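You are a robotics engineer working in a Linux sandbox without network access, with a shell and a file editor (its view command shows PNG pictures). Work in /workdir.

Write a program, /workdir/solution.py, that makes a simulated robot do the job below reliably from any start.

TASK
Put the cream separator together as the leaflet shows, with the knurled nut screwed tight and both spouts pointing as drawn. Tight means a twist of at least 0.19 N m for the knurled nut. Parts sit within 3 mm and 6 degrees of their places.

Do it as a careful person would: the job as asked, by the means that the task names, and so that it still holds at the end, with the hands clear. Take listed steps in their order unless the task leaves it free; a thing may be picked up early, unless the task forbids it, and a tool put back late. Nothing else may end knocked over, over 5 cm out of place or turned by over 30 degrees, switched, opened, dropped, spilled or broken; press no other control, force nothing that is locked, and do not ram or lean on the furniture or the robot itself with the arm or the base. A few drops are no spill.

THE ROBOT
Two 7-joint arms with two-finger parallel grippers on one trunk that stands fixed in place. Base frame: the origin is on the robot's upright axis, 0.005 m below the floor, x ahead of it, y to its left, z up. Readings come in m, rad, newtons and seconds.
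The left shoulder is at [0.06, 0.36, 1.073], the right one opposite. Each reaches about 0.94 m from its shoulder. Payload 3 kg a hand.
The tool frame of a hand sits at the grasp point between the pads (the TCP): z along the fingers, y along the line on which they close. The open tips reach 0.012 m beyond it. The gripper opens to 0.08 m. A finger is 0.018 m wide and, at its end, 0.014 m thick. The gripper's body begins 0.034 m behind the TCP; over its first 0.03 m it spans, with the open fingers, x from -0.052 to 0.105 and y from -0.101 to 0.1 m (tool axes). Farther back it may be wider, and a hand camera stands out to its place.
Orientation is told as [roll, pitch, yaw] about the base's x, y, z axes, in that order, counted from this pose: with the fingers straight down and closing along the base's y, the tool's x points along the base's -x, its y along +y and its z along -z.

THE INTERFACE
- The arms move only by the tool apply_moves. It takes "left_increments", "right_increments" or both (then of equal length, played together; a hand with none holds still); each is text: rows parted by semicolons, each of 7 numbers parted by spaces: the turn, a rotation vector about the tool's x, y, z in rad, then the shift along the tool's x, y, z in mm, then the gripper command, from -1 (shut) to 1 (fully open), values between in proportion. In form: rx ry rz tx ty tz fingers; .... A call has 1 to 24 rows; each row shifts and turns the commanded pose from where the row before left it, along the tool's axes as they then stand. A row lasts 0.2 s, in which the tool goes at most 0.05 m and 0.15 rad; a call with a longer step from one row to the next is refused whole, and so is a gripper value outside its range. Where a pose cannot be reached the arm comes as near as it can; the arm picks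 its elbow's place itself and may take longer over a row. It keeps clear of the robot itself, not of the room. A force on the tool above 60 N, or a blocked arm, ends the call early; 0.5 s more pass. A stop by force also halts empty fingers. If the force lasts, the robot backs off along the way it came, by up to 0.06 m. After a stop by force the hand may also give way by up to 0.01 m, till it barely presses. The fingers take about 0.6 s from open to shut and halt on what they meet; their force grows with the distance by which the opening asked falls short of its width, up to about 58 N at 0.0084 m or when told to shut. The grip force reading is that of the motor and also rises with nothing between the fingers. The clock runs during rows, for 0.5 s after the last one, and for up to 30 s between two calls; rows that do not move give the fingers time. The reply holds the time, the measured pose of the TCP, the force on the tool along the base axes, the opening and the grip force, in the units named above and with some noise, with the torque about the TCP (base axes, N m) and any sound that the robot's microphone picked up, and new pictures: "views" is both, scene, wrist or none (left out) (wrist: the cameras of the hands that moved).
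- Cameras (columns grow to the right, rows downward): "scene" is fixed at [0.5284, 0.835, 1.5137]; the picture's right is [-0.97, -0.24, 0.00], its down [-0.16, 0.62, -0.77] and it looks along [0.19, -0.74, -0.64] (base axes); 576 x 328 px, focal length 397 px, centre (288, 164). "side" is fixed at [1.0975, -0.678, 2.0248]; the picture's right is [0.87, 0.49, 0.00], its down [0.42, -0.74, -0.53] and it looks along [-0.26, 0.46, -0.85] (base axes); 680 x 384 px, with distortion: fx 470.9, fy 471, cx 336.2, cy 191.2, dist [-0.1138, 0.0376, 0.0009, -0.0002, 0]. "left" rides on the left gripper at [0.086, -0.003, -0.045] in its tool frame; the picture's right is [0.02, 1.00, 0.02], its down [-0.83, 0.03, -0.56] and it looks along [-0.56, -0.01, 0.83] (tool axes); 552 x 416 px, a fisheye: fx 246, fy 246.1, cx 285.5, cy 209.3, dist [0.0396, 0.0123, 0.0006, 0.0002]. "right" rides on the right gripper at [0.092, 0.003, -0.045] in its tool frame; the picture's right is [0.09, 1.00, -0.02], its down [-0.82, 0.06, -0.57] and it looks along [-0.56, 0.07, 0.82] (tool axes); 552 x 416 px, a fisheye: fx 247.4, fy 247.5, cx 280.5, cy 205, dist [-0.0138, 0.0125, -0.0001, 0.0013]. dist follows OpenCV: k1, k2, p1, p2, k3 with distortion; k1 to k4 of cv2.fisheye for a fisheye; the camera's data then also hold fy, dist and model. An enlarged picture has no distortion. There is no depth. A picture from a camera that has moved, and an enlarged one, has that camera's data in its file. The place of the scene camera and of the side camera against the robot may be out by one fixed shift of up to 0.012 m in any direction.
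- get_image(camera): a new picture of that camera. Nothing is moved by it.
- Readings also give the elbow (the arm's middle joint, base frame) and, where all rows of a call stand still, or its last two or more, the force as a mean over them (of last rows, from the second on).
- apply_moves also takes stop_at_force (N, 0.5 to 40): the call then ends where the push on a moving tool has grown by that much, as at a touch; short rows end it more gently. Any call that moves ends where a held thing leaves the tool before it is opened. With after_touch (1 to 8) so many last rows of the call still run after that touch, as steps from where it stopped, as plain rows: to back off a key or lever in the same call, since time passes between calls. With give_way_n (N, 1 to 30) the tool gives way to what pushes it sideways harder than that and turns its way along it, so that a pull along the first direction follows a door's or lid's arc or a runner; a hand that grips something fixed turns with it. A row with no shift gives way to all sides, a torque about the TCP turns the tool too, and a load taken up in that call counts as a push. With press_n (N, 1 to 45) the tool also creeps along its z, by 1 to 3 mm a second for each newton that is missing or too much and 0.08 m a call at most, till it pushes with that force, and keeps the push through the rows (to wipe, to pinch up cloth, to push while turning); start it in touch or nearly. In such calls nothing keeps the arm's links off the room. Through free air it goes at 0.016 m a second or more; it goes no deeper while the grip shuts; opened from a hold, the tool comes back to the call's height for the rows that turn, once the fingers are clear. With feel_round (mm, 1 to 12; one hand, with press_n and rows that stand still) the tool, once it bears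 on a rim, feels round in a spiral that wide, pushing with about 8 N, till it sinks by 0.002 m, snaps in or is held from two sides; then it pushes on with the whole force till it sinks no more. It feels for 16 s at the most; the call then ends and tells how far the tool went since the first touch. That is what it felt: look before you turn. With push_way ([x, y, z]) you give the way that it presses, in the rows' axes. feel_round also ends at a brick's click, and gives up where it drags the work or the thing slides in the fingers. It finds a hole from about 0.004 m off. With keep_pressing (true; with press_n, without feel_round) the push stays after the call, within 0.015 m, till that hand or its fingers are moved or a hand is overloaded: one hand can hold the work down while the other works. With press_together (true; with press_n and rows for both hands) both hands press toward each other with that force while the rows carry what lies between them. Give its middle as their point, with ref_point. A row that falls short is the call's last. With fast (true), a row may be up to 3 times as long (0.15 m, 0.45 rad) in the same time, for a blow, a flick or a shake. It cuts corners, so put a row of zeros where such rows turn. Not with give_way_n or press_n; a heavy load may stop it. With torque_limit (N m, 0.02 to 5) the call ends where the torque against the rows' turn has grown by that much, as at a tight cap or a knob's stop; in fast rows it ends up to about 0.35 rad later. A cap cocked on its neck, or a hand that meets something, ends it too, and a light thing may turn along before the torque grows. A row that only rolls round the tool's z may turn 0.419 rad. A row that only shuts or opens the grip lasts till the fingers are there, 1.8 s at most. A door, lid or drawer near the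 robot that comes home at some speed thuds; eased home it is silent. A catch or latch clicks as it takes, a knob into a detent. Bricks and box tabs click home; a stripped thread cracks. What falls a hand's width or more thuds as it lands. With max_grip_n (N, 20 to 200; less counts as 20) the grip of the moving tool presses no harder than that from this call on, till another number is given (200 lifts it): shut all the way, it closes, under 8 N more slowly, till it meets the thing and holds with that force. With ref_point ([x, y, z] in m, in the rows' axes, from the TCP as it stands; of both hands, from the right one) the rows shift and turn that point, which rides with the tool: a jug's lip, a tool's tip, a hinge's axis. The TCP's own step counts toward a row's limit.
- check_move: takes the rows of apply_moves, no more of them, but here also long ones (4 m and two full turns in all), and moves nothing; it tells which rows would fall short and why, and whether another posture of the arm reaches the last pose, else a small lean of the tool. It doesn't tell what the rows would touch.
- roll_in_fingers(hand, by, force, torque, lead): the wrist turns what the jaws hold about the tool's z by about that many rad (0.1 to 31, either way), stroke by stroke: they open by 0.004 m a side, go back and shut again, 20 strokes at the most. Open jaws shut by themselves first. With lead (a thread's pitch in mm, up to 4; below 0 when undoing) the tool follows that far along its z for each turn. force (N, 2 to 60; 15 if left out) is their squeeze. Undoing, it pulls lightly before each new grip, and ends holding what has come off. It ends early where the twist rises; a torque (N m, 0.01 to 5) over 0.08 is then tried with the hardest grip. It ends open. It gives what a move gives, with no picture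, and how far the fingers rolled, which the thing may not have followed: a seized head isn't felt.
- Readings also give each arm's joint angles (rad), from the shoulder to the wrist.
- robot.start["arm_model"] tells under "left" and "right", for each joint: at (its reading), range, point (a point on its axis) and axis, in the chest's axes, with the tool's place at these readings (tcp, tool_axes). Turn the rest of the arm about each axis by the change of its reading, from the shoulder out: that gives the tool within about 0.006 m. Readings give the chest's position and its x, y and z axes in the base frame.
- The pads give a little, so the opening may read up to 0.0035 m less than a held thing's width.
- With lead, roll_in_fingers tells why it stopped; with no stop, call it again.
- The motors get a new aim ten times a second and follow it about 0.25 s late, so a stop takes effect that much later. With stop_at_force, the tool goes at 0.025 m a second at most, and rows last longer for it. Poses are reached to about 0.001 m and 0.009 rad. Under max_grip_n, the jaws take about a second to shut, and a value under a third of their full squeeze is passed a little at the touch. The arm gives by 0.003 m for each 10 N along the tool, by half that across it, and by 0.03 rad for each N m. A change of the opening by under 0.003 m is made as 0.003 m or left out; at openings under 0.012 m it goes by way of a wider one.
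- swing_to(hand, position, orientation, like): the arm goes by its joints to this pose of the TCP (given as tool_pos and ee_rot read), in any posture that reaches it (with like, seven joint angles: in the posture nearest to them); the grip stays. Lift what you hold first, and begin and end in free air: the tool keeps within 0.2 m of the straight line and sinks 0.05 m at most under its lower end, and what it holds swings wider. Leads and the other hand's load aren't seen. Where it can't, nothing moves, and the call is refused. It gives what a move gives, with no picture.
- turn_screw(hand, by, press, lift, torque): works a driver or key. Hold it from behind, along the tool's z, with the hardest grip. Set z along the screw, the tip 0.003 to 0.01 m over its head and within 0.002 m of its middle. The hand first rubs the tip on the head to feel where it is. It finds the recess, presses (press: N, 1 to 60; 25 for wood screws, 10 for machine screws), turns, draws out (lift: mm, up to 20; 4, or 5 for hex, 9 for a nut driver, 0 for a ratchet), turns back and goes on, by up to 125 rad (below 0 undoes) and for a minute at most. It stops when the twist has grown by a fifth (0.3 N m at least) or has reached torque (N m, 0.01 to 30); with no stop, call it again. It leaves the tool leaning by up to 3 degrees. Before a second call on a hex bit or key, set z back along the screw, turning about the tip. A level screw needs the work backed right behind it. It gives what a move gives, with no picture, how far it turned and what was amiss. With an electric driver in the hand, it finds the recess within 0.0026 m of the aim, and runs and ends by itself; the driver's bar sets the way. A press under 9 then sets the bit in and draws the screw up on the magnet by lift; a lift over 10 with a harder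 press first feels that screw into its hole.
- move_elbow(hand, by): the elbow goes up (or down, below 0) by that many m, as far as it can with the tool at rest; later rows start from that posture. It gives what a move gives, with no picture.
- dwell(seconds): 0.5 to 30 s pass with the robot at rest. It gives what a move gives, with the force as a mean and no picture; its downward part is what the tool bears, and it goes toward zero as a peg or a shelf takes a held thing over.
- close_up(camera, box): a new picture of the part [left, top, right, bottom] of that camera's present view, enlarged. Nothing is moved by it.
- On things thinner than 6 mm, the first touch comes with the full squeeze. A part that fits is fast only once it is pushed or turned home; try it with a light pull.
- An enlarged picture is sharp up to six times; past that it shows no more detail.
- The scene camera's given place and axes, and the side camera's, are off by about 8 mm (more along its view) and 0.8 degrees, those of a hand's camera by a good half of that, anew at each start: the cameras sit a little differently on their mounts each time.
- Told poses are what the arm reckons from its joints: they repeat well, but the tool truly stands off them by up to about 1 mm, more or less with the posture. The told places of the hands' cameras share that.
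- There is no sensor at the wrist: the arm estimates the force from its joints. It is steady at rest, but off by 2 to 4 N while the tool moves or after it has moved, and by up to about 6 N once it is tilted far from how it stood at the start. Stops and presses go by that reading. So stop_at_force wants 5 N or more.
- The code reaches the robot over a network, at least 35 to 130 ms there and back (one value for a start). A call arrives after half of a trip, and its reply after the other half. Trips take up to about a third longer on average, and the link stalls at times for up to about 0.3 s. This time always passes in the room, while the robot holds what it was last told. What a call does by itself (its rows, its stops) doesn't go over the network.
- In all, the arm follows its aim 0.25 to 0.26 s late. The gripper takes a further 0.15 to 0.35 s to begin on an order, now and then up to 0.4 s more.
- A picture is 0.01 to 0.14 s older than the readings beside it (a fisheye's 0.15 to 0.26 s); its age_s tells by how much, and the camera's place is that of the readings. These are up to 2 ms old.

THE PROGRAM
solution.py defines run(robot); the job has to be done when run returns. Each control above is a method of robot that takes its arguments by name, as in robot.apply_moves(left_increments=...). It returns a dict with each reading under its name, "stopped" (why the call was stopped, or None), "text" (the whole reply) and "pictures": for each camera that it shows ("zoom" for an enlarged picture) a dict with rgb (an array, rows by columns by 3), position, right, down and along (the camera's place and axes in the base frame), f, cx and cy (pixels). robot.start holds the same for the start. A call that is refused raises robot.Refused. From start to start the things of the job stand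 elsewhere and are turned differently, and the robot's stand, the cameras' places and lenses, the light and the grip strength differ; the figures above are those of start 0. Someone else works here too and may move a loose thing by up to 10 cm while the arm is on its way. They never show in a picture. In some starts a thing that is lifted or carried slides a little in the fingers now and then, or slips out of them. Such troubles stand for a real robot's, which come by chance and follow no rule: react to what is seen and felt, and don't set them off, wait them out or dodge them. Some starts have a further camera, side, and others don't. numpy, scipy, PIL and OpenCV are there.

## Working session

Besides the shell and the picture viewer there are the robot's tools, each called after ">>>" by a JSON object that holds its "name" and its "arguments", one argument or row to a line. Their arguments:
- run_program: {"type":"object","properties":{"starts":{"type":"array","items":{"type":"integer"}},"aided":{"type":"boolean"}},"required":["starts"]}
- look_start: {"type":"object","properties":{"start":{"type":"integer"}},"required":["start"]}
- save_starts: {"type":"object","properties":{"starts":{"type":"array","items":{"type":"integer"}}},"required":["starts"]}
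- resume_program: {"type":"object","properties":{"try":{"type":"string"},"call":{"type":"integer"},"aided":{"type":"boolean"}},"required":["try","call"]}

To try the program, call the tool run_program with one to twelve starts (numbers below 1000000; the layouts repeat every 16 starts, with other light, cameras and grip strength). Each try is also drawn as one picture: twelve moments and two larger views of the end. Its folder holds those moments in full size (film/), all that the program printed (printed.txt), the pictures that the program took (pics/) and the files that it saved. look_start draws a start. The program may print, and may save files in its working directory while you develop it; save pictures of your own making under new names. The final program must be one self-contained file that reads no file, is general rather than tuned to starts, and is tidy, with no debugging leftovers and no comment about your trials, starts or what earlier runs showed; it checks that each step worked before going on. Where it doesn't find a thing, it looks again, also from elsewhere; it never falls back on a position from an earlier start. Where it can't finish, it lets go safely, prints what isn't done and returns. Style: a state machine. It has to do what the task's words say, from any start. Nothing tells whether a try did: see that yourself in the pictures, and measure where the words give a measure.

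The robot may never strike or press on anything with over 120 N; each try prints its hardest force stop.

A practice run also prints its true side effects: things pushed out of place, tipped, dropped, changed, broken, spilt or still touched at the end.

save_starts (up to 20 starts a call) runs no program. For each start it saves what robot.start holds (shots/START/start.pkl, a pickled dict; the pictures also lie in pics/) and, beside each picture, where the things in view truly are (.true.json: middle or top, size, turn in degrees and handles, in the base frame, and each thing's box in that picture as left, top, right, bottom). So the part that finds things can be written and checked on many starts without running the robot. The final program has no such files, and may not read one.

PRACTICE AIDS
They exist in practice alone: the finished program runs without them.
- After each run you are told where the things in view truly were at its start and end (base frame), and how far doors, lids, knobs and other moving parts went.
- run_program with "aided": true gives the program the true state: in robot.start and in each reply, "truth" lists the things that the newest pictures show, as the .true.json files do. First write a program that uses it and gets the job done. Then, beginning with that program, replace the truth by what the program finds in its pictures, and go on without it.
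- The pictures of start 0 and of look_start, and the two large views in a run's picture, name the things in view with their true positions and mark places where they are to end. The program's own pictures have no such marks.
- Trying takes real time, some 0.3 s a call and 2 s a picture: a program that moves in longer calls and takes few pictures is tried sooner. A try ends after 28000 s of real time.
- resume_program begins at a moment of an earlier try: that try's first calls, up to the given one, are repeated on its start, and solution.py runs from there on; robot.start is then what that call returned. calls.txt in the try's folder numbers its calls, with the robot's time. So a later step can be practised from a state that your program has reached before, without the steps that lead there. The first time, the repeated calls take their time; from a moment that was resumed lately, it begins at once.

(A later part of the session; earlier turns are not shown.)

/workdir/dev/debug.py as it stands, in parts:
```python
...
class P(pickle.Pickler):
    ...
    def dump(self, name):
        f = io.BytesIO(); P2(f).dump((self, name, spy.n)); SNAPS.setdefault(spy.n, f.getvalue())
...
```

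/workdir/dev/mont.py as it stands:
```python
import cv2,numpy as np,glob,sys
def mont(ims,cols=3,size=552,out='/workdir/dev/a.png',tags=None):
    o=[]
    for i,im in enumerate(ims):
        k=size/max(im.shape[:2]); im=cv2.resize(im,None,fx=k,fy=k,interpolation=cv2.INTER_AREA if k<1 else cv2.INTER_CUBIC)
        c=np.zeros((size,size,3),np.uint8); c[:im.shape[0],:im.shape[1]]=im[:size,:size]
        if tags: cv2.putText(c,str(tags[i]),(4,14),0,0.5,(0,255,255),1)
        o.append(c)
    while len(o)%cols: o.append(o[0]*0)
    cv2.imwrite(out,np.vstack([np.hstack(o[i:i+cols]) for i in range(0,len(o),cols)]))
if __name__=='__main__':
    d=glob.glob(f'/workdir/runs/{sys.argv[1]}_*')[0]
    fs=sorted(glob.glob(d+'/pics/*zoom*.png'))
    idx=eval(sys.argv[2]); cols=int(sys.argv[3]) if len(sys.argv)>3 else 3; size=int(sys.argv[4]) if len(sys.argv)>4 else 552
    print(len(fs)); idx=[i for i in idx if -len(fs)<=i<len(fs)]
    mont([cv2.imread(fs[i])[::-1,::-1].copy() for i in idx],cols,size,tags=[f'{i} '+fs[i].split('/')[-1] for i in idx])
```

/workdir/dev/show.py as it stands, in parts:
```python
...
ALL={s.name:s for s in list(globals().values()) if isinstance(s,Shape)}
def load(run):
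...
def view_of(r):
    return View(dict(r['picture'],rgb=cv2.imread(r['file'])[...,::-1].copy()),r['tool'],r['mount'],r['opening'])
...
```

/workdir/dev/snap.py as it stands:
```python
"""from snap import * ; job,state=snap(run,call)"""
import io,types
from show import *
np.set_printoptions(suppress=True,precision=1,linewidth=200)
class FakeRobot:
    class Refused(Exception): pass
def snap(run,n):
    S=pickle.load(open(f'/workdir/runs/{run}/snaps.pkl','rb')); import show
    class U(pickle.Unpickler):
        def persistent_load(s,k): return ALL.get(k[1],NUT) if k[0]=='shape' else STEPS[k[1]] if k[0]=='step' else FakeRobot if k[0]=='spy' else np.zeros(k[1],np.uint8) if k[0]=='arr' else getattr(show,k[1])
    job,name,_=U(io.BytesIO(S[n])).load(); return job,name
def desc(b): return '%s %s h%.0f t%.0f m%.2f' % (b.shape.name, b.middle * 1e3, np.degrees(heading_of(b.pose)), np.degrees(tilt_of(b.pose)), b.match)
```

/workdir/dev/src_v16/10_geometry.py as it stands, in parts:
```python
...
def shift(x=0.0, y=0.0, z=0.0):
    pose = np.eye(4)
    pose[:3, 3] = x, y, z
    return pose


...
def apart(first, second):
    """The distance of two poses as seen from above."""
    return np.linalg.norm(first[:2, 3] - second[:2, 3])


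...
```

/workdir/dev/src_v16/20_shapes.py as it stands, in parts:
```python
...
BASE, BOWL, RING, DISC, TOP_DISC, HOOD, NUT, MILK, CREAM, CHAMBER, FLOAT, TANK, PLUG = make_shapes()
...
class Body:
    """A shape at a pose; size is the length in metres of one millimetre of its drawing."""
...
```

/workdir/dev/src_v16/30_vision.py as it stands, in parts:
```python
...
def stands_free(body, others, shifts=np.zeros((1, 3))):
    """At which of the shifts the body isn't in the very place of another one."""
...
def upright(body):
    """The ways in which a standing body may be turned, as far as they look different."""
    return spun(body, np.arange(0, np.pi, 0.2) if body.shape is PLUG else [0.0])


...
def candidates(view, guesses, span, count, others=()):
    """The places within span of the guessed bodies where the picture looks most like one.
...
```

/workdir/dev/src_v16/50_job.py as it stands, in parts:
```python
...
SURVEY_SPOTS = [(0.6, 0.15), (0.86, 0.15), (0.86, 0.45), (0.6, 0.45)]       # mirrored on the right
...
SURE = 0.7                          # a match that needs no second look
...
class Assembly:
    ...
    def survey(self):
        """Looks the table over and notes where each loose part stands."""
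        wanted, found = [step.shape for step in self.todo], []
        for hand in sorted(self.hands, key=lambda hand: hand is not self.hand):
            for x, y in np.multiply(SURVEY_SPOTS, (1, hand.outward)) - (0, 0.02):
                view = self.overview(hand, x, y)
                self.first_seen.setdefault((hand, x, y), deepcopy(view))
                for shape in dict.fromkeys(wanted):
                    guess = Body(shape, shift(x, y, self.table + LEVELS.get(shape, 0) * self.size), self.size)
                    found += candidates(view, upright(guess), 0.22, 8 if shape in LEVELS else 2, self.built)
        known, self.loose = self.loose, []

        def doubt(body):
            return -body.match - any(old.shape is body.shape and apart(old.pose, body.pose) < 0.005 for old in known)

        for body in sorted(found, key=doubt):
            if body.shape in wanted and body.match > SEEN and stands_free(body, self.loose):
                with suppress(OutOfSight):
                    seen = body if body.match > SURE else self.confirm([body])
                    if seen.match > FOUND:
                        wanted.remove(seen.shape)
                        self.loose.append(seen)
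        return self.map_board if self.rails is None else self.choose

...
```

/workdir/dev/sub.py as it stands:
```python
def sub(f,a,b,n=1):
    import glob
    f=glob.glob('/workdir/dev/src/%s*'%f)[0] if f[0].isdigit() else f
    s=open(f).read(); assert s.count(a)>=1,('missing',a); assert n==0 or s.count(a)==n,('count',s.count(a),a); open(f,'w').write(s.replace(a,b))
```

```bash
cd /workdir/dev && cp final_v16.py ../solution.py; grep -n "cone disc" ../runs/105_start117/log.txt | grep -v "^[0-9]*:@" | grep -E "locate|^[0-9]+:     cone|PRINT|grip" | cut -c1-150 | head -70
```

```text
20:    locate#86 1 first 0.51 cone disc [957.4  63.5 762.5] h8.4 t6.5 m0.30 TRUE-seen [-461.5 -420.7    4.2] yaw -102.0 tilt 0 z [0.766, 0.781]
21:    locate#90 1 first 0.46 cone disc [ 899.8 -251.   775.4] h-0.4 t7.3 m0.17 TRUE-seen [-403.2 -107.7   -8.7] yaw -102.0 tilt 0 z [0.766, 0.781]
22:     cone disc [ 489.4 -428.3  767.2] h0.0 t0.0 m0.87 TRUE-seen [-0.4  1.3 -0.6] yaw -109.0 tilt 0 z [0.766, 0.781]
23:     cone disc [ 496.  -358.9  767.2] h0.0 t0.0 m0.86 TRUE-seen [ 0.   0.9 -0.6] yaw -102.0 tilt 0 z [0.766, 0.781]
24:     cone disc [ 476.  -566.2  767.2] h0.0 t0.0 m0.85 TRUE-seen [-1.   1.2 -0.6] yaw 77.0 tilt 0 z [0.766, 0.781]
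84:    grip cone disc right yaw 114 lean 0.00 reach 0.355 room 0.014
107:    grip cone disc right yaw 137 lean 0.00 reach 0.356 room 0.012
130:    grip cone disc right yaw -51 lean 0.00 reach 0.327 room 0.014
154:    locate#226 193 first 0.00 cone disc [ 744.2 -268.9  762.7] h59.3 t77.0 m0.18 TRUE-seen [-70.4  81.6  68.6] yaw -75.0 tilt 0 z [0.825, 0.84]
157:PRINT look_for: the cone disc wasn't found
166:    locate#301 1 first 0.52 cone disc [979.9  57.9 759.8] h0.9 t23.2 m0.48 TRUE-seen [-302.4 -247.4   66.4] yaw -75.0 tilt 0 z [0.825, 0.84]
167:    locate#307 1 first 0.46 cone disc [ 900.5 -249.1  776.2] h6.3 t16.0 m0.18 TRUE-seen [-218.7   57.2   49.7] yaw -75.0 tilt 0 z [0.825, 0.84]
168:    locate#311 1 first 0.35 cone disc [1099.4   45.2  756.5] h-2.3 t6.1 m0.16 TRUE-seen [-418.7 -235.7   69.1] yaw -75.0 tilt 0 z [0.825, 0.84]
169:    locate#315 1 first 0.35 cone disc [1005.9 -181.5  780.6] h-9.1 t3.9 m0.18 TRUE-seen [-325.5   -9.3   45.1] yaw -75.0 tilt 0 z [0.825, 0.84]
181:    locate#327 193 first 0.00 cone disc [ 874.8 -237.8  758.2] h-103.1 t118.0 m0.30 TRUE-seen [-188.5   45.3   78.3] yaw -75.0 tilt 0 z [0.825, 0.
182:    locate#333 193 first 0.00 cone disc [ 750.4 -237.   758.7] h72.6 t73.3 m0.31 TRUE-seen [-77.1  48.2  72.2] yaw -75.0 tilt 0 z [0.825, 0.84]
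185:PRINT look_for: the cone disc wasn't found
193:    locate#405 1 first 0.50 cone disc [934.3  57.9 770.8] h11.5 t9.6 m0.35 TRUE-seen [-255.5 -248.7   54.9] yaw -75.0 tilt 0 z [0.825, 0.84]
194:    locate#411 1 first 0.44 cone disc [ 898.1 -245.5  779. ] h-4.5 t9.3 m0.17 TRUE-seen [-216.9   54.4   46.7] yaw -75.0 tilt 0 z [0.825, 0.84]
195:    locate#415 1 first 0.36 cone disc [1085.5    2.1  761.8] h2.7 t21.5 m0.20 TRUE-seen [-408.2 -193.5   64.3] yaw -75.0 tilt 0 z [0.825, 0.84]
207:    locate#429 193 first 0.00 cone disc [ 739.2 -242.2  755.5] h77.6 t76.6 m0.18 TRUE-seen [-66.3  52.7  75.7] yaw -75.0 tilt 0 z [0.825, 0.84]
210:PRINT look_for: the cone disc wasn't found
218:    locate#501 1 first 0.51 cone disc [964.8  56.3 766.2] h-4.1 t21.6 m0.44 TRUE-seen [-287.5 -246.7   59.9] yaw -75.0 tilt 0 z [0.825, 0.84]
219:    locate#507 1 first 0.46 cone disc [ 919.9 -267.3  744.1] h-0.2 t6.8 m0.11 TRUE-seen [-239.4   77.    81.6] yaw -75.0 tilt 0 z [0.825, 0.84]
232:    locate#521 193 first 0.00 cone disc [1162.6   73.1  778.5] h153.0 t53.9 m0.38 TRUE-seen [-485.4 -269.4   50.2] yaw -75.0 tilt 0 z [0.825, 0.84
234:    locate#531 193 first 0.00 cone disc [ 508.3 -358.3  757.7] h28.6 t106.8 m0.19 TRUE-seen [ -28.7 -131.5   18.5] yaw -102.0 tilt 0 z [0.766, 0.7
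235:    locate#535 193 first 0.00 cone disc [ 544.9 -428.9  766.5] h-99.7 t131.6 m0.25 TRUE-seen [-56.4 -68.   12.4] yaw -102.0 tilt 0 z [0.766, 0.781
236:    locate#541 193 first 0.00 cone disc [ 758.  -266.   758.9] h-105.7 t101.9 m0.17 TRUE-seen [-71.   73.1  75.6] yaw -75.0 tilt 0 z [0.825, 0.84]
237:PRINT look_for: the cone disc wasn't found
246:    locate#613 1 first 0.51 cone disc [967.9  52.3 762.5] h-6.7 t25.8 m0.52 TRUE-seen [-291.  -242.4   63.9] yaw -75.0 tilt 0 z [0.825, 0.84]
247:    locate#619 1 first 0.44 cone disc [ 891.2 -244.9  788.2] h0.7 t5.2 m0.22 TRUE-seen [-210.9   53.3   37.4] yaw -75.0 tilt 0 z [0.825, 0.84]
248:    locate#623 1 first 0.37 cone disc [1063.3  -13.5  768.3] h0.9 t21.3 m0.21 TRUE-seen [-385.8 -176.7   57.8] yaw -75.0 tilt 0 z [0.825, 0.84]
260:    locate#635 193 first 0.00 cone disc [ 544.  -430.9  768.1] h-95.9 t131.5 m0.27 TRUE-seen [-55.5 -65.8  10.8] yaw -102.0 tilt 0 z [0.766, 0.781
261:    locate#641 193 first 0.00 cone disc [ 749.2 -275.1  729.4] h-117.0 t111.3 m0.15 TRUE-seen [-63.   81.1 106.3] yaw -75.0 tilt 0 z [0.825, 0.84]
264:PRINT look_for: the cone disc wasn't found
273:    locate#717 1 first 0.51 cone disc [957.   63.6 762.4] h7.3 t9.1 m0.35 TRUE-seen [-277.1 -253.4   63.3] yaw -75.0 tilt 0 z [0.825, 0.84]
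274:    locate#721 1 first 0.45 cone disc [ 903.8 -244.2  782.2] h-0.2 t5.4 m0.19 TRUE-seen [-223.3   53.6   43.5] yaw -75.0 tilt 0 z [0.825, 0.84]
275:    locate#725 1 first 0.37 cone disc [1129.1   32.1  753.4] h-5.1 t1.3 m0.15 TRUE-seen [-449.2 -222.9   72.2] yaw -75.0 tilt 0 z [0.825, 0.84]
287:    locate#739 193 first 0.00 cone disc [ 761.9 -265.8  757. ] h-134.3 t74.1 m0.13 TRUE-seen [-76.8  69.8  74. ] yaw -75.0 tilt 0 z [0.825, 0.84]
289:    locate#750 193 first 0.00 cone disc [1197.2  419.7  728.4] h83.0 t28.6 m0.15 TRUE-seen [-520.7 -610.2   98.2] yaw -75.0 tilt 0 z [0.825, 0.84]
291:PRINT look_for: the cone disc wasn't found
300:    locate#818 1 first 0.52 cone disc [964.3  55.  778.9] h-2.5 t14.0 m0.35 TRUE-seen [-282.6 -246.5   46.9] yaw -75.0 tilt 0 z [0.825, 0.84]
301:    locate#824 1 first 0.45 cone disc [ 893.  -248.1  784.2] h-0.2 t2.4 m0.16 TRUE-seen [-212.7   57.    41.4] yaw -75.0 tilt 0 z [0.825, 0.84]
302:    locate#828 1 first 0.38 cone disc [1128.5   -1.2  742.3] h2.7 t4.3 m0.18 TRUE-seen [-448.4 -189.3   83.3] yaw -75.0 tilt 0 z [0.825, 0.84]
314:    locate#840 193 first 0.00 cone disc [ 548.3 -426.6  761.3] h-99.4 t125.9 m0.33 TRUE-seen [-59.4 -70.4  17. ] yaw -102.0 tilt 0 z [0.766, 0.781
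315:    locate#846 193 first 0.00 cone disc [ 717.3 -256.8  789.5] h32.0 t73.9 m0.18 TRUE-seen [-41.1  71.8  41.4] yaw -75.0 tilt 0 z [0.825, 0.84]
317:    locate#857 193 first 0.00 cone disc [1141.6  460.9  779. ] h-17.6 t124.6 m0.29 TRUE-seen [-459.8 -646.1   58.2] yaw -75.0 tilt 0 z [0.825, 0.8
319:PRINT look_for: the cone disc wasn't found
337:     cone disc [ 483.8 -497.   767.2] h0.0 t0.0 m0.80 TRUE-seen [-1.8  1.  -0.6] yaw -102.0 tilt 0 z [0.766, 0.781]
340:    grip cone disc right yaw 62 lean 0.00 reach 0.346 room -0.002
349:PRINT take: the hand met something on its way to the cone disc
353:    locate#942 8 first 0.73 cone disc [ 483.7 -496.2  767. ] h-1.9 t0.2 m0.77 TRUE-seen [-0.7  0.2 -0.4] yaw -101.0 tilt 0 z [0.766, 0.781]
354:     cone disc [ 483.7 -496.2  767.1] h-1.9 t0.0 m0.77 TRUE-seen [-0.7  0.2 -0.4] yaw -101.0 tilt 0 z [0.766, 0.781]
356:    grip cone disc right yaw 62 lean 0.00 reach 0.346 room -0.003
365:PRINT take: the hand met something on its way to the cone disc
378:     cone disc [ 484.  -497.3  767.2] h0.0 t0.0 m0.79 TRUE-seen [-2.   1.3 -0.6] yaw -102.0 tilt 0 z [0.766, 0.781]
386:    grip cone disc right yaw 54 lean 0.00 reach 0.346 room -0.003
395:PRINT take: the hand met something on its way to the cone disc
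399:    locate#1018 8 first 0.70 cone disc [ 483.9 -496.5  767.3] h-103.1 t0.2 m0.79 TRUE-seen [-0.9  0.5 -0.7] yaw -101.0 tilt 0 z [0.766, 0.781]
400:     cone disc [ 483.9 -496.5  767.3] h-103.1 t0.0 m0.78 TRUE-seen [-0.9  0.5 -0.7] yaw -101.0 tilt 0 z [0.766, 0.781]
402:    grip cone disc right yaw 62 lean 0.00 reach 0.346 room -0.002
```

```bash
cd /workdir/dev && sed -n '/lower float /,$p' ../runs/105_start121/log.txt | sed -n '/lower float [lr]/,$p' | cut -c1-160 | grep -v "grip\|approach\|choose" | head -50; sed -n '/^def candidates/,/^def /p;/^def has_its_colour/,/^def /p;/^def stands_free/,/^def /p' src/30_vision.py
```

```text
@367 t771 r1458/323MB lower float left
      #372  {'stop_at_force': 6} [716.3  94.9 919. ] F [-0.6, 0.8, 2.9] Tz -0.02 o 0.0128 32.6 stopped in row 10 (left hand): touch
@372 t780 r1490/323MB let_go float left
      #374  {'stop_at_force': 25} [715.9  95.4 969.3] F [-1.2, -0.5, 0.6] Tz 0.0 o 0.0256 0.1 
@374 t784 r1505/323MB check float left
    fit#376 1 float [719.   95.1 885.8] h-23.7 t0.7 m0.71 TRUE-seen [-1.8 -0.1  4.4] yaw -114.0 tilt 0 z [0.89, 0.919]
    fit#378 1 milk tank [764.8 453.5 738. ] h-0.4 t0.0 m0.76 TRUE-seen [ 0.2  0.5 -0.4] yaw -83.0 tilt 0 z [0.737, 0.814]
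    fit#380 1 milk tank [764.5 453.7 737.8] h-0.4 t0.0 m0.73 TRUE-seen [ 0.5  0.3 -0.1] yaw -83.0 tilt 0 z [0.737, 0.814]
    fit#380 2 milk tank [764.7 453.5 737.8] h-0.4 t0.0 m0.71 TRUE-seen [ 0.3  0.5 -0.2] yaw -83.0 tilt 0 z [0.737, 0.814]
    fit#380 2 milk tank [764.6 453.2 737.5] h-0.4 t0.0 m0.69 TRUE-seen [0.4 0.8 0.1] yaw -83.0 tilt 0 z [0.737, 0.814]
@380 t794 r1551/323MB take milk tank left
      #383  {'stop_at_force': 8} [817.6 516.5 805.1] F [-1.0, 0.7, 3.1] Tz 0.04 o 0.0192 0.0 
      #385  {'stop_at_force': 25} [817.6 516.  834.4] F [-0.7, 0.8, -1.9] Tz 0.05 o 0.0032 32.1 
@385 t802 r1580/323MB carry milk tank left
@386 t807 r1601/323MB line_up milk tank left
    fit#387 1 milk tank [717.9  93.2 995.6] h-20.5 t0.7 m0.67 TRUE-seen [0.4 1.1 0. ] yaw -103.0 tilt 1 z [0.994, 1.073]
    fit#387 1 float chamber [715.6  94.9 877.3] h-7.5 t0.0 m0.62 TRUE-seen [0.4 0.1 0.1] yaw -113.0 tilt 0 z [0.877, 0.922]
    in hand: shift [-3.1  0.6  0.9] turn [-0.6  0.1 -1.9]
@387 t807 r1606/323MB lower milk tank left
      #393  {'stop_at_force': 6} [787.4 134.4 983.8] F [1.0, 1.6, 3.5] Tz 0.11 o 0.0032 31.8 
@393 t817 r1644/323MB let_go milk tank left
      #395  {'stop_at_force': 25} [ 786.4  134.1 1031.1] F [-0.9, 2.6, -1.7] Tz 0.02 o 0.0064 0.0 
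@395 t821 r1664/323MB check milk tank left
    fit#397 1 milk tank [715.2  95.4 916.9] h-21.0 t0.3 m0.74 TRUE-seen [-0.4  0.7 -0.3] yaw -105.0 tilt 0 z [0.916, 0.993]
    fit#400 1 tap plug [ 702.6 -282.3  748.5] h-31.6 t0.0 m0.77 TRUE-seen [-0.6  0.3 -0.8] yaw 148.0 tilt 0 z [0.747, 0.828]
    fit#402 1 tap plug [ 702.9 -282.6  749.1] h-31.4 t0.0 m0.74 TRUE-seen [-0.9  0.6 -1.4] yaw 148.0 tilt 0 z [0.747, 0.828]
    fit#402 2 tap plug [ 702.7 -282.4  748.7] h-31.6 t0.0 m0.75 TRUE-seen [-0.7  0.4 -1. ] yaw 148.0 tilt 0 z [0.747, 0.828]
    fit#402 2 tap plug [ 702.5 -282.3  748.4] h-31.6 t0.0 m0.75 TRUE-seen [-0.5  0.3 -0.7] yaw 148.0 tilt 0 z [0.747, 0.828]
@402 t838 r1732/323MB take tap plug right
      #405  {'stop_at_force': 8} [ 702.7 -282.1  825.3] F [1.6, -3.4, -0.7] Tz 0.03 o 0.028 0.0 
      #407  {'stop_at_force': 25} [ 702.7 -281.8  856.2] F [2.4, -2.3, -2.2] Tz -0.34 o 0.0112 31.8 
@407 t845 r1758/323MB carry tap plug right
@408 t851 r1782/323MB line_up tap plug right
    fit#409 1 tap plug [ 713.6   96.7 1019.3] h-82.1 t0.5 m0.74 TRUE-seen [-0.3  0.3 -0.7] yaw 98.0 tilt 1 z [1.018, 1.099]
    fit#410 1 milk tank [715.3  96.  916.6] h-22.5 t0.0 m0.53 TRUE-seen [-0.3 -0.  -0. ] yaw -105.0 tilt 0 z [0.916, 0.993]
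    in hand: shift [-0.1 -1.1  0.1] turn [ 0.6 -0.2 -0.2]
@410 t851 r1790/323MB lower tap plug right
      #416  {'stop_at_force': 6} [ 715.    96.4 1021. ] F [1.0, -2.7, 0.5] Tz 0.05 o 0.0112 32.3 
@416 t862 r1831/323MB press_home tap plug right
@432 t876 r1926/323MB let_go tap plug right
      #434  {'stop_at_force': 25} [ 713.4   95.7 1044.7] F [1.6, -2.6, -2.7] Tz -0.15 o 0.0232 0.0 
@434 t881 r1945/323MB check tap plug right
    fit#436 1 tap plug [714.3  95.4 921.5] h-82.9 t0.3 m0.74 TRUE-seen [-0.   0.5 -0.8] yaw 97.0 tilt 0 z [0.92, 1.001]
@436 t882 r1954/323MB review  right
    fit#440 1 milk spout [714.9  95.1 803.5] h128.2 t0.0 m0.74 TRUE-seen [ 0.6 -0.3 -1. ] yaw 128.0 tilt 0 z [0.802, 0.853]
@440 t895 r2000/323MB review  left
    fit#442 1 cream spout [714.9  94.4 847.8] h-112.1 t0.0 m0.78 TRUE-seen [ 0.5 -0.6 -0.5] yaw -112.0 tilt 0 z [0.848, 0.883]
@442 t900 r2023/323MB review  left
@442 t900 r2023/323MB finish  left
def stands_free(body, others, shifts=np.zeros((1, 3))):
    """At which of the shifts the body isn't in the very place of another one."""
    free = np.ones(len(shifts), bool)
    for other in others:
        offsets = body.middle + shifts - other.middle
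        free &= np.hypot(offsets[:, 0], offsets[:, 1]) > 0.9 * max(body.radius, other.radius)
    return free


def colour_share(view, body, shifts):
def has_its_colour(view, body):
    """Bare metal passes in any case, as it mirrors what is round it."""
    return body.shape.colour == "grey" or colour_share(view, body, np.zeros((1, 3)))[0] > 0.25


def spun(body, angles):
def candidates(view, guesses, span, count, others=()):
    """The places within span of the guessed bodies where the picture looks most like one.

    A find that lies mostly outside the picture counts for less.
    """
    step = 2.5 * view.pixel_size(guesses[0].middle)
    shifts = grid(steps(span, step), steps(span, step))
    cells = np.floor(shifts[:, :2] / 0.12) @ [1, 1000]
    ratings = np.zeros((len(guesses), len(shifts)), np.float32)
    for row, guess in enumerate(guesses):
        coloured = (colour_share(view, guess, shifts) > 0.55) & stands_free(guess, others, shifts)
        for cell in np.unique(cells[coloured]):
            inside = coloured & (cells == cell)
            centre = shifts[inside].mean(0)
            points, tangents = outline(view, guess.at(shift(*centre) @ guess.pose))
            skip = len(points) // 70 + 1
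            ratings[row, inside] = rate(view, points[::skip] + shifts[inside, None] - centre,
                                        tangents[::skip], 2)
    found = []
    while len(found) < count and ratings.max() > 0.25:
        row, column = np.unravel_index(ratings.argmax(), ratings.shape)
        ratings[:, np.linalg.norm(shifts - shifts[column], axis=1) < 0.015] = 0
        guess = guesses[row].at(shift(*shifts[column]) @ guesses[row].pose)
        guess = search(view, [guess], 3 * step, others)
        if guess.shape.period > np.pi:
            guess = best_heading([view], guess, np.pi)
        found.append(refine([view], guess, ON_ITS_LEVEL, others, (2.5, 2)))
    return [body.at(body.pose, body.match * min(1, 2 * view.shows(body.points).mean())) for body in found]


def new_things(view, before, body, known):
```

```bash
cd /workdir/dev && sed -n 10,37p ../runs/105_start117/log.txt | cut -c1-130; sed -n '320,349p' ../runs/105_start117/log.txt | cut -c1-150; grep -n "plug" ../runs/105_start117/log.txt | grep -v "@" | sed -n 1,22p | cut -c1-130; ls ../runs/104_start121/pics | grep png | tail -22 | tr '\n' ' '
```

```text
@25 t42 r43/324MB measure_base bowl bottom right
      #28 swing_to {'hand': 'left', 'position': [0.42, 0.52, 1.17], 'orientation': [0.0, 0.0, 0.0], 'like': [-0.4, -0.5, 0.0, 2.3,
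    cal [-3.5 -4.4 -4.3] [ 1.5 -9.3  2. ] [ 679.6 -191.9  747.6] s 0.9223 err 0.55 [73 62 73 71 63 66 68 65]
    cal [-2.9 -3.3 -5.1] [  2.2 -11.5   1.2] [ 679.7 -191.9  748.8] s 0.9223 err 0.67 [73 62 73 71 63 66 68 65 75 72]
    heading -14.5
@47 t79 r78/324MB survey bowl bottom left
    locate#68 1 first 0.68 cream spout [ 762.7 -505.6  749.9] h54.3 t0.4 m0.74 TRUE-seen [-0.1  1.2 -0.4] yaw 54.0 tilt 0 z [0.749
    locate#73 1 first 0.65 milk tank [842.  179.5 749.6] h0.7 t0.3 m0.68 TRUE-seen [ 0.8  0.5 -0.6] yaw -91.0 tilt 0 z [0.749, 0.8
    locate#78 1 first 0.65 bowl bottom [ 751.1 -285.6  749.5] h-2.8 t0.2 m0.73 TRUE-seen [-0.2  0.5 -0.6] yaw -137.0 tilt 0 z [0.7
    locate#82 1 first 0.62 float chamber [843.5   0.9 749.5] h-4.8 t0.2 m0.74 TRUE-seen [ 0.5  0.  -0.7] yaw -124.0 tilt 0 z [0.74
    locate#86 1 first 0.51 cone disc [957.4  63.5 762.5] h8.4 t6.5 m0.30 TRUE-seen [-461.5 -420.7    4.2] yaw -102.0 tilt 0 z [0.7
    locate#90 1 first 0.46 cone disc [ 899.8 -251.   775.4] h-0.4 t7.3 m0.17 TRUE-seen [-403.2 -107.7   -8.7] yaw -102.0 tilt 0 z 
     cone disc [ 489.4 -428.3  767.2] h0.0 t0.0 m0.87 TRUE-seen [-0.4  1.3 -0.6] yaw -109.0 tilt 0 z [0.766, 0.781]
     cone disc [ 496.  -358.9  767.2] h0.0 t0.0 m0.86 TRUE-seen [ 0.   0.9 -0.6] yaw -102.0 tilt 0 z [0.766, 0.781]
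     cone disc [ 476.  -566.2  767.2] h0.0 t0.0 m0.85 TRUE-seen [-1.   1.2 -0.6] yaw 77.0 tilt 0 z [0.766, 0.781]
     bowl hood [590.7 -56.7 749.7] h0.0 t0.0 m0.82 TRUE-seen [ 1.3  0.7 -0.7] yaw -100.0 tilt 0 z [0.749, 0.795]
     top disc [ 482.6 -497.1  767.2] h0.0 t0.0 m0.82 TRUE-seen [ 79.4 133.1  -0.6] yaw -168.0 tilt 0 z [0.766, 0.793]
     knurled nut [ 540.6 -515.3  758.9] h0.0 t0.0 m0.80 TRUE-seen [-0.6  1.3 -0.4] yaw -92.0 tilt 0 z [0.758, 0.769]
     milk spout [676.2 194.1 749.7] h-124.6 t0.0 m0.80 TRUE-seen [ 1.7  1.5 -0.7] yaw -125.0 tilt 0 z [0.749, 0.797]
     rubber ring [ 551.6 -434.7  767.2] h0.0 t0.0 m0.72 TRUE-seen [-0.6  1.7 -0.9] yaw None tilt None z 0.77
     float [692.9  -8.3 749.7] h0.0 t0.0 m0.71 TRUE-seen [ 2.1  0.3 -0.5] yaw -90.0 tilt 0 z [0.749, 0.777]
     tap plug [ 568.4 -563.2  758.9] h149.1 t0.0 m0.71 TRUE-seen [-0.4  1.2 -0.7] yaw 147.0 tilt 0 z [0.758, 0.834]
     cream spout [ 762.7 -505.4  750. ] h54.5 t0.0 m0.73 TRUE-seen [-0.1  1.1 -0.6] yaw 54.0 tilt 0 z [0.749, 0.782]
     milk tank [842.3 179.5 749.6] h0.7 t0.0 m0.65 TRUE-seen [ 0.7  0.5 -0.6] yaw -91.0 tilt 0 z [0.749, 0.821]
     bowl bottom [ 751.2 -285.6  749.5] h-2.8 t0.0 m0.72 TRUE-seen [-0.2  0.6 -0.6] yaw -137.0 tilt 0 z [0.749, 0.817]
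     float chamber [843.5   1.  749.5] h-4.8 t0.0 m0.74 TRUE-seen [ 0.5 -0.  -0.8] yaw -124.0 tilt 0 z [0.749, 0.791]
@90 t190 r185/324MB map_board bowl bottom right
@90 t190 r185/324MB choose bowl bottom right
@881 t2145 r2094/341MB recover cone disc left
      #883  {'stop_at_force': 25} [ 759.5  481.1 1079.9] F [0.3, 1.4, -0.7] Tz -0.19 o 0.08 0.0 
@883 t2148 r2096/341MB survey cone disc left
    locate#904 1 first 0.66 cream spout [ 762.9 -505.4  750. ] h54.5 t0.1 m0.74 TRUE-seen [-0.2  1.1 -0.6] yaw 54.0 tilt 0 z [0.749, 0.782]
      #907 swing_to {'hand': 'left', 'position': [0.42, 0.52, 1.17], 'orientation': [0.0, 0.0, 0.0], 'like': [-0.4, -0.5, 0.0, 2.3, 0.0, 1.3, -0.4]} [
    locate#911 1 first 0.65 milk tank [842.1 179.3 749.7] h2.0 t0.4 m0.69 TRUE-seen [ 0.7  0.6 -0.7] yaw -91.0 tilt 0 z [0.749, 0.821]
    locate#915 1 first 0.62 float [693.9  -8.5 748.3] h0.2 t0.4 m0.78 TRUE-seen [1.1 0.4 0.9] yaw -90.0 tilt 0 z [0.749, 0.777]
    locate#919 1 first 0.58 float chamber [843.    0.5 748.3] h-5.7 t0.3 m0.72 TRUE-seen [0.9 0.4 0.5] yaw -124.0 tilt 0 z [0.749, 0.791]
    locate#925 1 first 0.39 top disc [ 485.2 -496.2  755.6] h0.0 t3.3 m0.34 TRUE-seen [ 78.5 132.1  11. ] yaw -168.0 tilt 0 z [0.766, 0.793]
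     knurled nut [ 542.2 -514.8  758.9] h0.0 t0.0 m0.81 TRUE-seen [-2.2  0.8 -0.4] yaw -92.0 tilt 0 z [0.758, 0.769]
     bowl hood [591.1 -56.5 749.7] h0.0 t0.0 m0.81 TRUE-seen [ 0.9  0.5 -0.7] yaw -100.0 tilt 0 z [0.749, 0.795]
     milk spout [676.5 194.4 749.7] h-124.6 t0.0 m0.81 TRUE-seen [ 1.4  1.2 -0.7] yaw -125.0 tilt 0 z [0.749, 0.797]
     tap plug [ 570.3 -562.8  758.9] h148.6 t0.0 m0.71 TRUE-seen [-2.3  0.8 -0.7] yaw 147.0 tilt 0 z [0.758, 0.834]
     cream spout [ 762.9 -505.4  750. ] h54.5 t0.0 m0.74 TRUE-seen [-0.2  1.1 -0.6] yaw 54.0 tilt 0 z [0.749, 0.782]
     milk tank [842.4 179.4 749.4] h2.0 t0.0 m0.65 TRUE-seen [ 0.6  0.6 -0.4] yaw -91.0 tilt 0 z [0.749, 0.821]
     float [693.9  -8.4 748.2] h0.2 t0.0 m0.76 TRUE-seen [1.1 0.4 0.9] yaw -90.0 tilt 0 z [0.749, 0.777]
     float chamber [843.1   0.6 748.4] h-5.7 t0.0 m0.72 TRUE-seen [0.9 0.4 0.4] yaw -124.0 tilt 0 z [0.749, 0.791]
     cone disc [ 483.8 -497.   767.2] h0.0 t0.0 m0.80 TRUE-seen [-1.8  1.  -0.6] yaw -102.0 tilt 0 z [0.766, 0.781]
     top disc [ 564.2 -365.   767.2] h0.0 t0.0 m0.77 TRUE-seen [-2.2  1.  -0.6] yaw -168.0 tilt 0 z [0.766, 0.793]
@925 t2252 r2201/346MB choose cone disc right
    grip cone disc right yaw 62 lean 0.00 reach 0.346 room -0.002
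@925 t2252 r2202/346MB approach cone disc right
    fit#927 1 cone disc [ 483.6 -495.9  767.3] h0.0 t0.0 m0.80 TRUE-seen [-0.6 -0.1 -0.7] yaw -102.0 tilt 0 z [0.766, 0.781]
    fit#929 1 cone disc [ 483.8 -495.7  767. ] h0.0 t0.0 m0.84 TRUE-seen [-0.8 -0.3 -0.4] yaw -102.0 tilt 0 z [0.766, 0.781]
    fit#929 2 cone disc [ 483.7 -495.8  767.2] h0.0 t0.0 m0.80 TRUE-seen [-0.7 -0.2 -0.6] yaw -102.0 tilt 0 z [0.766, 0.781]
    fit#929 2 cone disc [ 483.7 -495.8  767.2] h0.0 t0.0 m0.80 TRUE-seen [-0.7 -0.2 -0.6] yaw -102.0 tilt 0 z [0.766, 0.781]
@929 t2261 r2209/346MB take cone disc right
      #933  {'stop_at_force': 8} [ 484.5 -495.6  798.2] F [-1.5, -1.2, 2.1] Tz 0.0 o 0.06 0.1 stopped in row 3 (right hand): touch
      #934  {'stop_at_force': 8} [ 484.3 -496.2  797.2] F [-1.2, -0.2, 1.3] Tz -0.01 o 0.06 0.0 stopped in row 5 (right hand): touch
PRINT take: the hand met something on its way to the cone disc
31:     tap plug [ 568.4 -563.2  758.9] h149.1 t0.0 m0.71 TRUE-seen [-0.4  1.2 -0.7] yaw 147.0 tilt 0 z [0.758, 0.834]
162:    locate#284 1 first 0.69 tap plug [ 569.8 -561.6  759.1] h146.8 t0.1 m0.69 TRUE-seen [ 0.2  0.7 -1. ] yaw 147.0 tilt 0 z [0
175:     tap plug [ 569.8 -561.7  759.2] h146.9 t0.0 m0.69 TRUE-seen [-1.8 -0.3 -1. ] yaw 147.0 tilt 0 z [0.758, 0.834]
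200:     tap plug [ 570.5 -562.7  758.9] h148.9 t0.0 m0.71 TRUE-seen [-2.5  0.7 -0.7] yaw 147.0 tilt 0 z [0.758, 0.834]
224:     tap plug [ 570.5 -562.5  758.9] h148.4 t0.0 m0.72 TRUE-seen [-2.5  0.5 -0.7] yaw 147.0 tilt 0 z [0.758, 0.834]
242:    locate#595 1 first 0.67 tap plug [ 570. -562.  759.] h146.7 t0.3 m0.68 TRUE-seen [ 0.1  0.8 -0.9] yaw 147.0 tilt 0 z [0.75
254:     tap plug [ 569.9 -561.7  759. ] h146.7 t0.0 m0.67 TRUE-seen [-1.9 -0.3 -0.9] yaw 147.0 tilt 0 z [0.758, 0.834]
270:    locate#705 1 first 0.65 tap plug [ 570.3 -562.2  758.7] h146.7 t0.3 m0.69 TRUE-seen [-0.2  1.  -0.6] yaw 147.0 tilt 0 z [0
282:     tap plug [ 570.1 -561.9  758.7] h146.7 t0.0 m0.68 TRUE-seen [-2.1 -0.1 -0.6] yaw 147.0 tilt 0 z [0.758, 0.834]
296:    locate#801 1 first 0.69 tap plug [ 570.5 -562.2  758.5] h-33.6 t0.5 m0.64 TRUE-seen [-0.3  1.  -0.3] yaw 147.0 tilt 0 z [0
308:     tap plug [ 570.3 -561.9  758.5] h-33.4 t0.0 m0.62 TRUE-seen [-2.3 -0.1 -0.4] yaw 147.0 tilt 0 z [0.758, 0.834]
332:     tap plug [ 570.3 -562.8  758.9] h148.6 t0.0 m0.71 TRUE-seen [-2.3  0.8 -0.7] yaw 147.0 tilt 0 z [0.758, 0.834]
371:    locate#983 1 first 0.69 tap plug [ 571.5 -563.3  758.7] h146.1 t0.3 m0.70 TRUE-seen [-0.4  0.1 -0.5] yaw 146.0 tilt 0 z [0
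381:     tap plug [ 571.4 -563.   758.7] h146.2 t0.0 m0.67 TRUE-seen [-3.4  1.  -0.6] yaw 147.0 tilt 0 z [0.758, 0.834]
619:    grip tap plug right yaw -34 lean 0.00 reach 0.251 room 0.058
621:    fit#1227 1 tap plug [ 588.5 -575.4  757.4] h142.1 t0.0 m0.26 TRUE-seen [ 46.5 -34.6 -38.3] yaw 51.0 tilt 94 z [0.746, 0.76
622:PRINT approach: the tap plug is no longer where it was
626:    locate#1237 193 first 0.00 tap plug [ 582.7 -531.2  746.6] h-96.8 t29.1 m0.29 TRUE-seen [ 70.3 -82.4 -22.6] yaw 51.0 tilt 
627:    locate#1241 193 first 0.00 tap plug [ 606.2 -586.9  761. ] h51.0 t93.7 m0.65 TRUE-seen [-0.5  0.6 -1.5] yaw 51.0 tilt 94 z
628:     tap plug [ 606.2 -586.9  761. ] h51.0 t93.7 m0.65 TRUE-seen [-0.5  0.6 -1.5] yaw 51.0 tilt 94 z [0.746, 0.768]
630:    grip tap plug right yaw -39 lean 0.06 reach 0.179 room 0.011
632:    fit#1243 1 tap plug [ 605.7 -586.3  761.1] h51.0 t93.7 m0.52 TRUE-seen [-0.   0.1 -1.7] yaw 51.0 tilt 94 z [0.746, 0.768]
379_zoom.png 381_zoom.png 390_left.png 399_zoom.png 401_zoom.png 403_zoom.png 410_zoom.png 411_zoom.png 422_zoom.png 424_zoom.png 426_zoom.png 433_left.png 443_zoom.png 446_zoom.png 448_zoom.png 456_zoom.png 457_zoom.png 481_zoom.png 485_zoom.png 487_zoom.png 496_zoom.png 498_zoom.png 
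```

```bash
cd /workdir/dev && sed -n 6,30p show.py; cat > td.py <<'EOF'
from snap import *
import sys
for run in sys.argv[1:]:
    try: V=load(run)
    except Exception as e: continue
    V=[r for r in (V.values() if isinstance(V,dict) else V) if r['state']=='survey'][:8]
    V=[r for r in V if r['side']=='right']
    found=[]
    for r,(x,y) in zip(V,np.multiply(SURVEY_SPOTS,(1,-1))-(0,0.02)):
        v=view_of(r); built=[Body(ALL[n],p,r['size']) for n,p in r['built']]
        for shape in (DISC,TOP_DISC):
            g=Body(shape,shift(x,y,r['table']+19*r['size']),r['size']); found+=candidates(v,upright(g),0.22,8,built)
    pickle.dump([(b.shape.name,b.pose,b.size,b.match) for b in found],open(f'/tmp/td_{run}.pkl','wb'))
    places=[]
    for b in sorted(found,key=lambda b:-b.match):
        if stands_free(b,places): places.append(b)
    m=lambda p,s:max([b.match for b in found if b.shape is s and apart(b.pose,p.pose)<0.015]+[0])
    print(run,' '.join('%02d/%02d'%(100*m(p,DISC),100*m(p,TOP_DISC)) for p in places[:7]),flush=True)
EOF
R=($(ls ../runs | grep -E "^(09[1-4]|096|105)_")); (timeout 500 python3 td.py ${R[@]:0:19} > td1.txt 2>&1 & timeout 500 python3 td.py ${R[@]:19} > td2.txt 2>&1; wait); cat td1.txt td2.txt
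python3 - <<'EOF'
import cv2,numpy as np
d='/workdir/runs/104_start121/pics/'
a=[cv2.imread(d+f) for f in ('410_zoom.png','422_zoom.png')]+[cv2.imread('/workdir/runs/105_start121/pics/'+sorted(f for f in __import__('os').listdir('/workdir/runs/105_start121/pics') if f.endswith('png'))[-12])]
cv2.imwrite('a.png',np.hstack([cv2.resize(x,(450,450)) for x in a]))
EOF
```

```text
ALL={s.name:s for s in list(globals().values()) if isinstance(s,Shape)}
def load(run):
    d=sorted(glob.glob(f'/workdir/runs/{run.rstrip("/")}*'))[0]; V=pickle.load(open(d+'/views.pkl','rb'))
    fs=sorted(glob.glob(d+'/pics/*.json'),key=lambda f:int(os.path.basename(f).split('_')[0])); J=[json.load(open(f)) for f in fs]; k=0
    for r in V:
        p=r['picture']
        for i in range(k,len(fs)):
            j=J[i]
            if np.allclose(j['position'],p['position'],atol=2e-5) and abs(j['f']-p['f'])<0.01 and abs(j['cx']-p['cx'])<0.01: r['file']=fs[i][:-4]+'png'; k=i+1; break
    return V
def view_of(r):
    return View(dict(r['picture'],rgb=cv2.imread(r['file'])[...,::-1].copy()),r['tool'],r['mount'],r['opening'])
def draw(v,bodies,others=()):
    im=v.picture['rgb'][...,::-1].copy()
    for b in bodies:
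        for p in v.pixels(outline(v,b,others)[0]): cv2.circle(im,tuple(int(x*16) for x in p),16,(0,255,0),-1,cv2.LINE_AA,4)
    return im[::-1,::-1].copy()
if __name__=='__main__':
    V=load(sys.argv[1]); ns=eval(sys.argv[2]); ims=[];tags=[]
    for r in V:
        if r['n'] in ns and 'file' in r:
            v=view_of(r); bs=[];ot=[]
            if r['fits'] and 'raw' not in sys.argv:
                f=r['fits'][-1]; bs=[Body(ALL[f[0]],f[1],f[2])]; ot=[Body(ALL[n],p,f[2]) for n,p in f[4]]
            ims.append(draw(v,bs,ot)); tags.append('%d %s'%(r['n'],r['state']))
091_start90 
092_start90 
093_start92 89/77 87/71 00/84 83/65 83/69 47/00 45/00
093_start93 00/86 85/69 84/00 83/67 77/61 42/00 40/39
093_start94 83/00 82/67 81/67 81/00 00/76 51/00 46/00
093_start95 85/00 79/61 78/64 00/76 76/49 34/00 34/29
093_start96 81/66 79/68 78/63 77/00 00/77 43/00 38/00
093_start97 82/65 00/82 81/64 78/58 76/48 43/00 36/00
093_start98 87/59 86/69 85/00 84/66 00/82 57/00 33/27
093_start99 84/70 00/84 83/68 81/64 77/64 52/00 42/00
094_start100 84/00 82/66 00/81 81/00 81/65 39/00 37/00
094_start101 90/73 88/75 87/37 86/79 00/82 50/00 43/00
094_start102 00/81 79/66 78/65 78/59 76/59 37/00 36/31
094_start103 88/00 85/71 00/85 84/61 82/66 49/00 47/00
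094_start104 85/67 00/84 81/63 78/61 77/61 44/00 37/00
094_start105 82/67 81/70 81/00 77/64 00/76 43/00 36/32
094_start106 84/00 84/65 84/63 83/66 00/81 46/00 42/00
094_start107 83/67 00/79 79/62 75/59 74/56 42/00 35/00
096_start100 83/00 81/64 81/65 81/00 00/79 38/00 38/00
096_start105 83/00 82/69 00/78 78/65 75/63 40/00 37/31
096_start108 89/00 87/71 86/71 00/84 82/68 45/00 40/00
096_start109 00/86 82/69 81/00 79/00 76/63 44/00 44/38
096_start110 89/72 86/73 86/00 83/00 00/75 46/00 44/38
096_start111 85/69 00/82 82/67 79/60 78/59 36/00 35/26
105_start117 86/75 85/00 85/00 81/81 00/75 46/00 00/39
105_start121 84/69 84/69 00/83 82/67 81/64 44/00 41/00
```

View /workdir/dev/a.png

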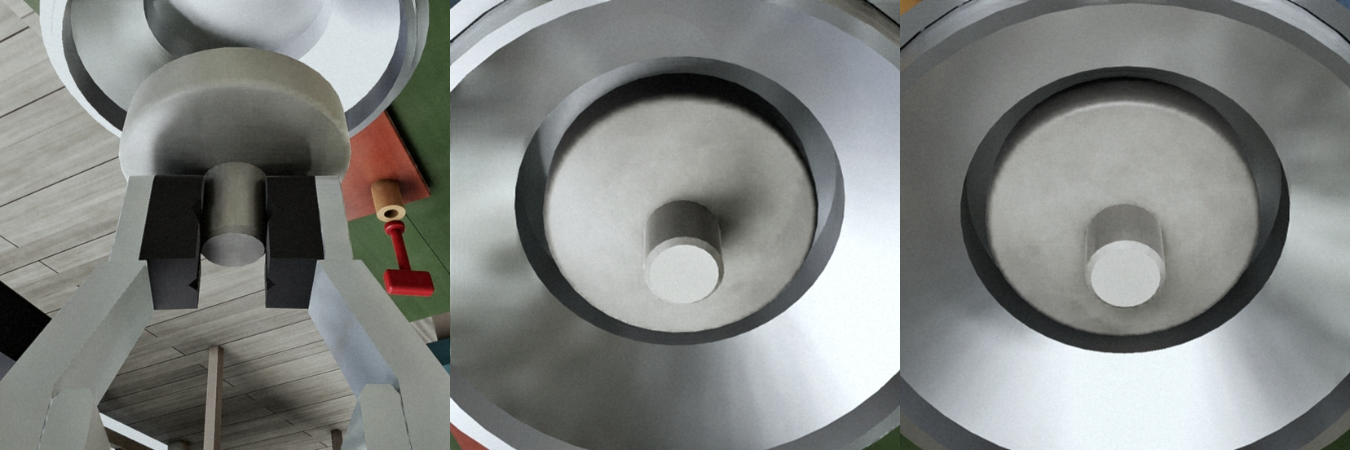

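```bash
cd /workdir/dev && python3 - <<'EOF'
from sub import sub
sub('50','''        known, self.loose = self.loose, []
''','''        cones = [body for body in found if body.shape is DISC and body.match > SURE]
        found = [body for body in found                     # a cone disc may pass for the top disc
                 if body.shape is not TOP_DISC or stands_free(body, cones)]
        known, self.loose = self.loose, []
''')
EOF
tail -62 ../runs/104_start121/calls.txt | awk '{printf "%s:%s:%s ", $1,$2,substr($4,1,5)}'; echo; cat xfloat.py
cat > ../solution.py <<'EOF'
def run(robot):
    s = robot.start
    print({k: s[k] for k in s if k.startswith("right_") and ("pos" in k or "force" in k)})
    for t in robot.get_image(camera="scene").get("truth") or []:
        if t["name"] in ("float", "float chamber", "milk tank", "tap plug"):
            print(t["name"], t["centre"], t.get("yaw"), t.get("tilt"))
EOF
```

```text
389:801.5:apply 390:802.7:apply 391:804.2:apply 392:805.7:apply 393:808.3:apply 394:810.1:apply 395:810.6:close 396:816.8:apply 397:823.2:apply 398:823.8:close 399:825.0:apply 400:825.5:close 401:827.0:apply 402:828.2:apply 403:829.4:apply 404:830.8:apply 405:832.0:apply 406:834.0:apply 407:839.4:apply 408:839.9:close 409:840.7:close 410:842.1:apply 411:845.5:apply 412:846.5:apply 413:847.7:apply 414:848.9:apply 415:850.1:apply 416:851.1:apply 417:852.1:apply 418:853.0:apply 419:853.8:apply 420:854.6:apply 421:855.4:apply 422:856.2:apply 423:857.0:apply 424:857.8:apply 425:858.6:apply 426:859.5:apply 427:860.3:apply 428:861.1:apply 429:862.7:apply 430:865.5:apply 431:867.0:apply 432:867.5:close 433:873.4:apply 434:874.9:apply 435:879.5:apply 436:880.0:close 437:885.2:apply 438:885.7:close 439:889.2:apply 440:891.4:apply 441:892.7:apply 442:894.7:apply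 443:895.7:apply 444:897.5:apply 445:900.1:apply 446:900.6:close 447:903.1:apply 448:903.6:close 449:909.6:apply 450:910.6:apply 

_move = Hand.move
def _mv(self, *a, **k):
    ok = _move(self, *a, **k)
    if CUR['state'] in ('press_home', 'lower', 'let_go') and CUR['job'].part.shape is PLUG:
        T = {t['name']: t for t in self.robot.r.get_image(camera='scene').get('truth') or []}
        log('        ', *['%s %s %s t%s|' % (n[-7:], np.array(T[n]['centre']) * 1e3, T[n]['yaw'], T[n].get('tilt')) for n in ('float', 'float chamber', 'milk tank', 'tap plug') if n in T])
    return ok
Hand.move = _mv
```

>>> {"name": "resume_program", "arguments": {
  "try": "104_start121",
  "call": 412,
  "aided": true
}}

```text
start 121: the program ran to its end; ended at 847 s after 1 calls; force stops 0; side effects: sep plug is still touched; picture: runs/106_start121/film.png
truly, at the start (base frame, m): bowl bottom middle [0.849, -0.037, 0.774], turned -94.0 degrees; rubber ring middle [0.688, -0.113, 0.758]; cone disc middle [0.613, -0.049, 0.764], turned -71.0 degrees; cone disc middle [0.62, -0.123, 0.764], turned 57.0 degrees; cone disc middle [0.626, -0.196, 0.764], turned 58.0 degrees; cone disc middle [0.633, -0.27, 0.764], turned 153.0 degrees; top disc middle [0.684, -0.043, 0.77], turned -72.0 degrees; bowl hood middle [0.621, 0.169, 0.762], turned -90.0 degrees; milk spout middle [0.834, -0.167, 0.763], turned 152.0 degrees; cream spout middle [0.578, 0.435, 0.755], turned -94.0 degrees; float chamber middle [0.839, 0.166, 0.76], turned -107.0 degrees; float middle [0.643, 0.307, 0.752], turned -88.0 degrees; milk tank middle [0.765, 0.454, 0.776], turned -83.0 degrees; tap plug middle [0.701, -0.283, 0.788], turned 149.0 degrees; knurled nut middle [0.703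, -0.174, 0.753], turned 42.0 degrees; drying board middle [0.658, -0.156, 0.756], turned -85.0 degrees
truly, at the end (base frame, m): bowl bottom middle [0.715, 0.096, 0.845], turned -89.0 degrees; rubber ring middle [0.715, 0.095, 0.818]; cone disc middle [0.715, 0.096, 0.826], turned -81.0 degrees; cone disc middle [0.715, 0.096, 0.831], turned 69.0 degrees; cone disc middle [0.715, 0.096, 0.835], turned 69.0 degrees; cone disc middle [0.715, 0.096, 0.839], turned 159.0 degrees; top disc middle [0.715, 0.096, 0.85], turned -81.0 degrees; bowl hood middle [0.716, 0.096, 0.845], turned -99.0 degrees; milk spout middle [0.694, 0.123, 0.828], turned 126.0 degrees; cream spout middle [0.699, 0.066, 0.865], turned -117.0 degrees; float chamber middle [0.715, 0.096, 0.9], turned -112.0 degrees; float middle [0.715, 0.091, 0.905], turned -102.0 degrees; milk tank middle [0.714, 0.096, 0.955], turned -104.0 degrees; tap plug middle [0.714, 0.096, 0.972], turned 97.0 degrees; knurled nut middle [0.715, 0.096, 0.875], turned 168.0 degrees; drying board middle [0.66, -0.155, 0.756], turned -86.0 degrees
{'right_tool_pos': [0.7141, 0.0959, 1.01], 'right_wrist_force': [0.4, -1.1, 12.0], 'right_grip_force': 31.7}
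float chamber [0.715, 0.096, 0.9] -112.0 0
float [0.715, 0.091, 0.905] -102.0 0
milk tank [0.714, 0.096, 0.955] -104.0 0
tap plug [0.714, 0.096, 0.972] 97.0 0
```

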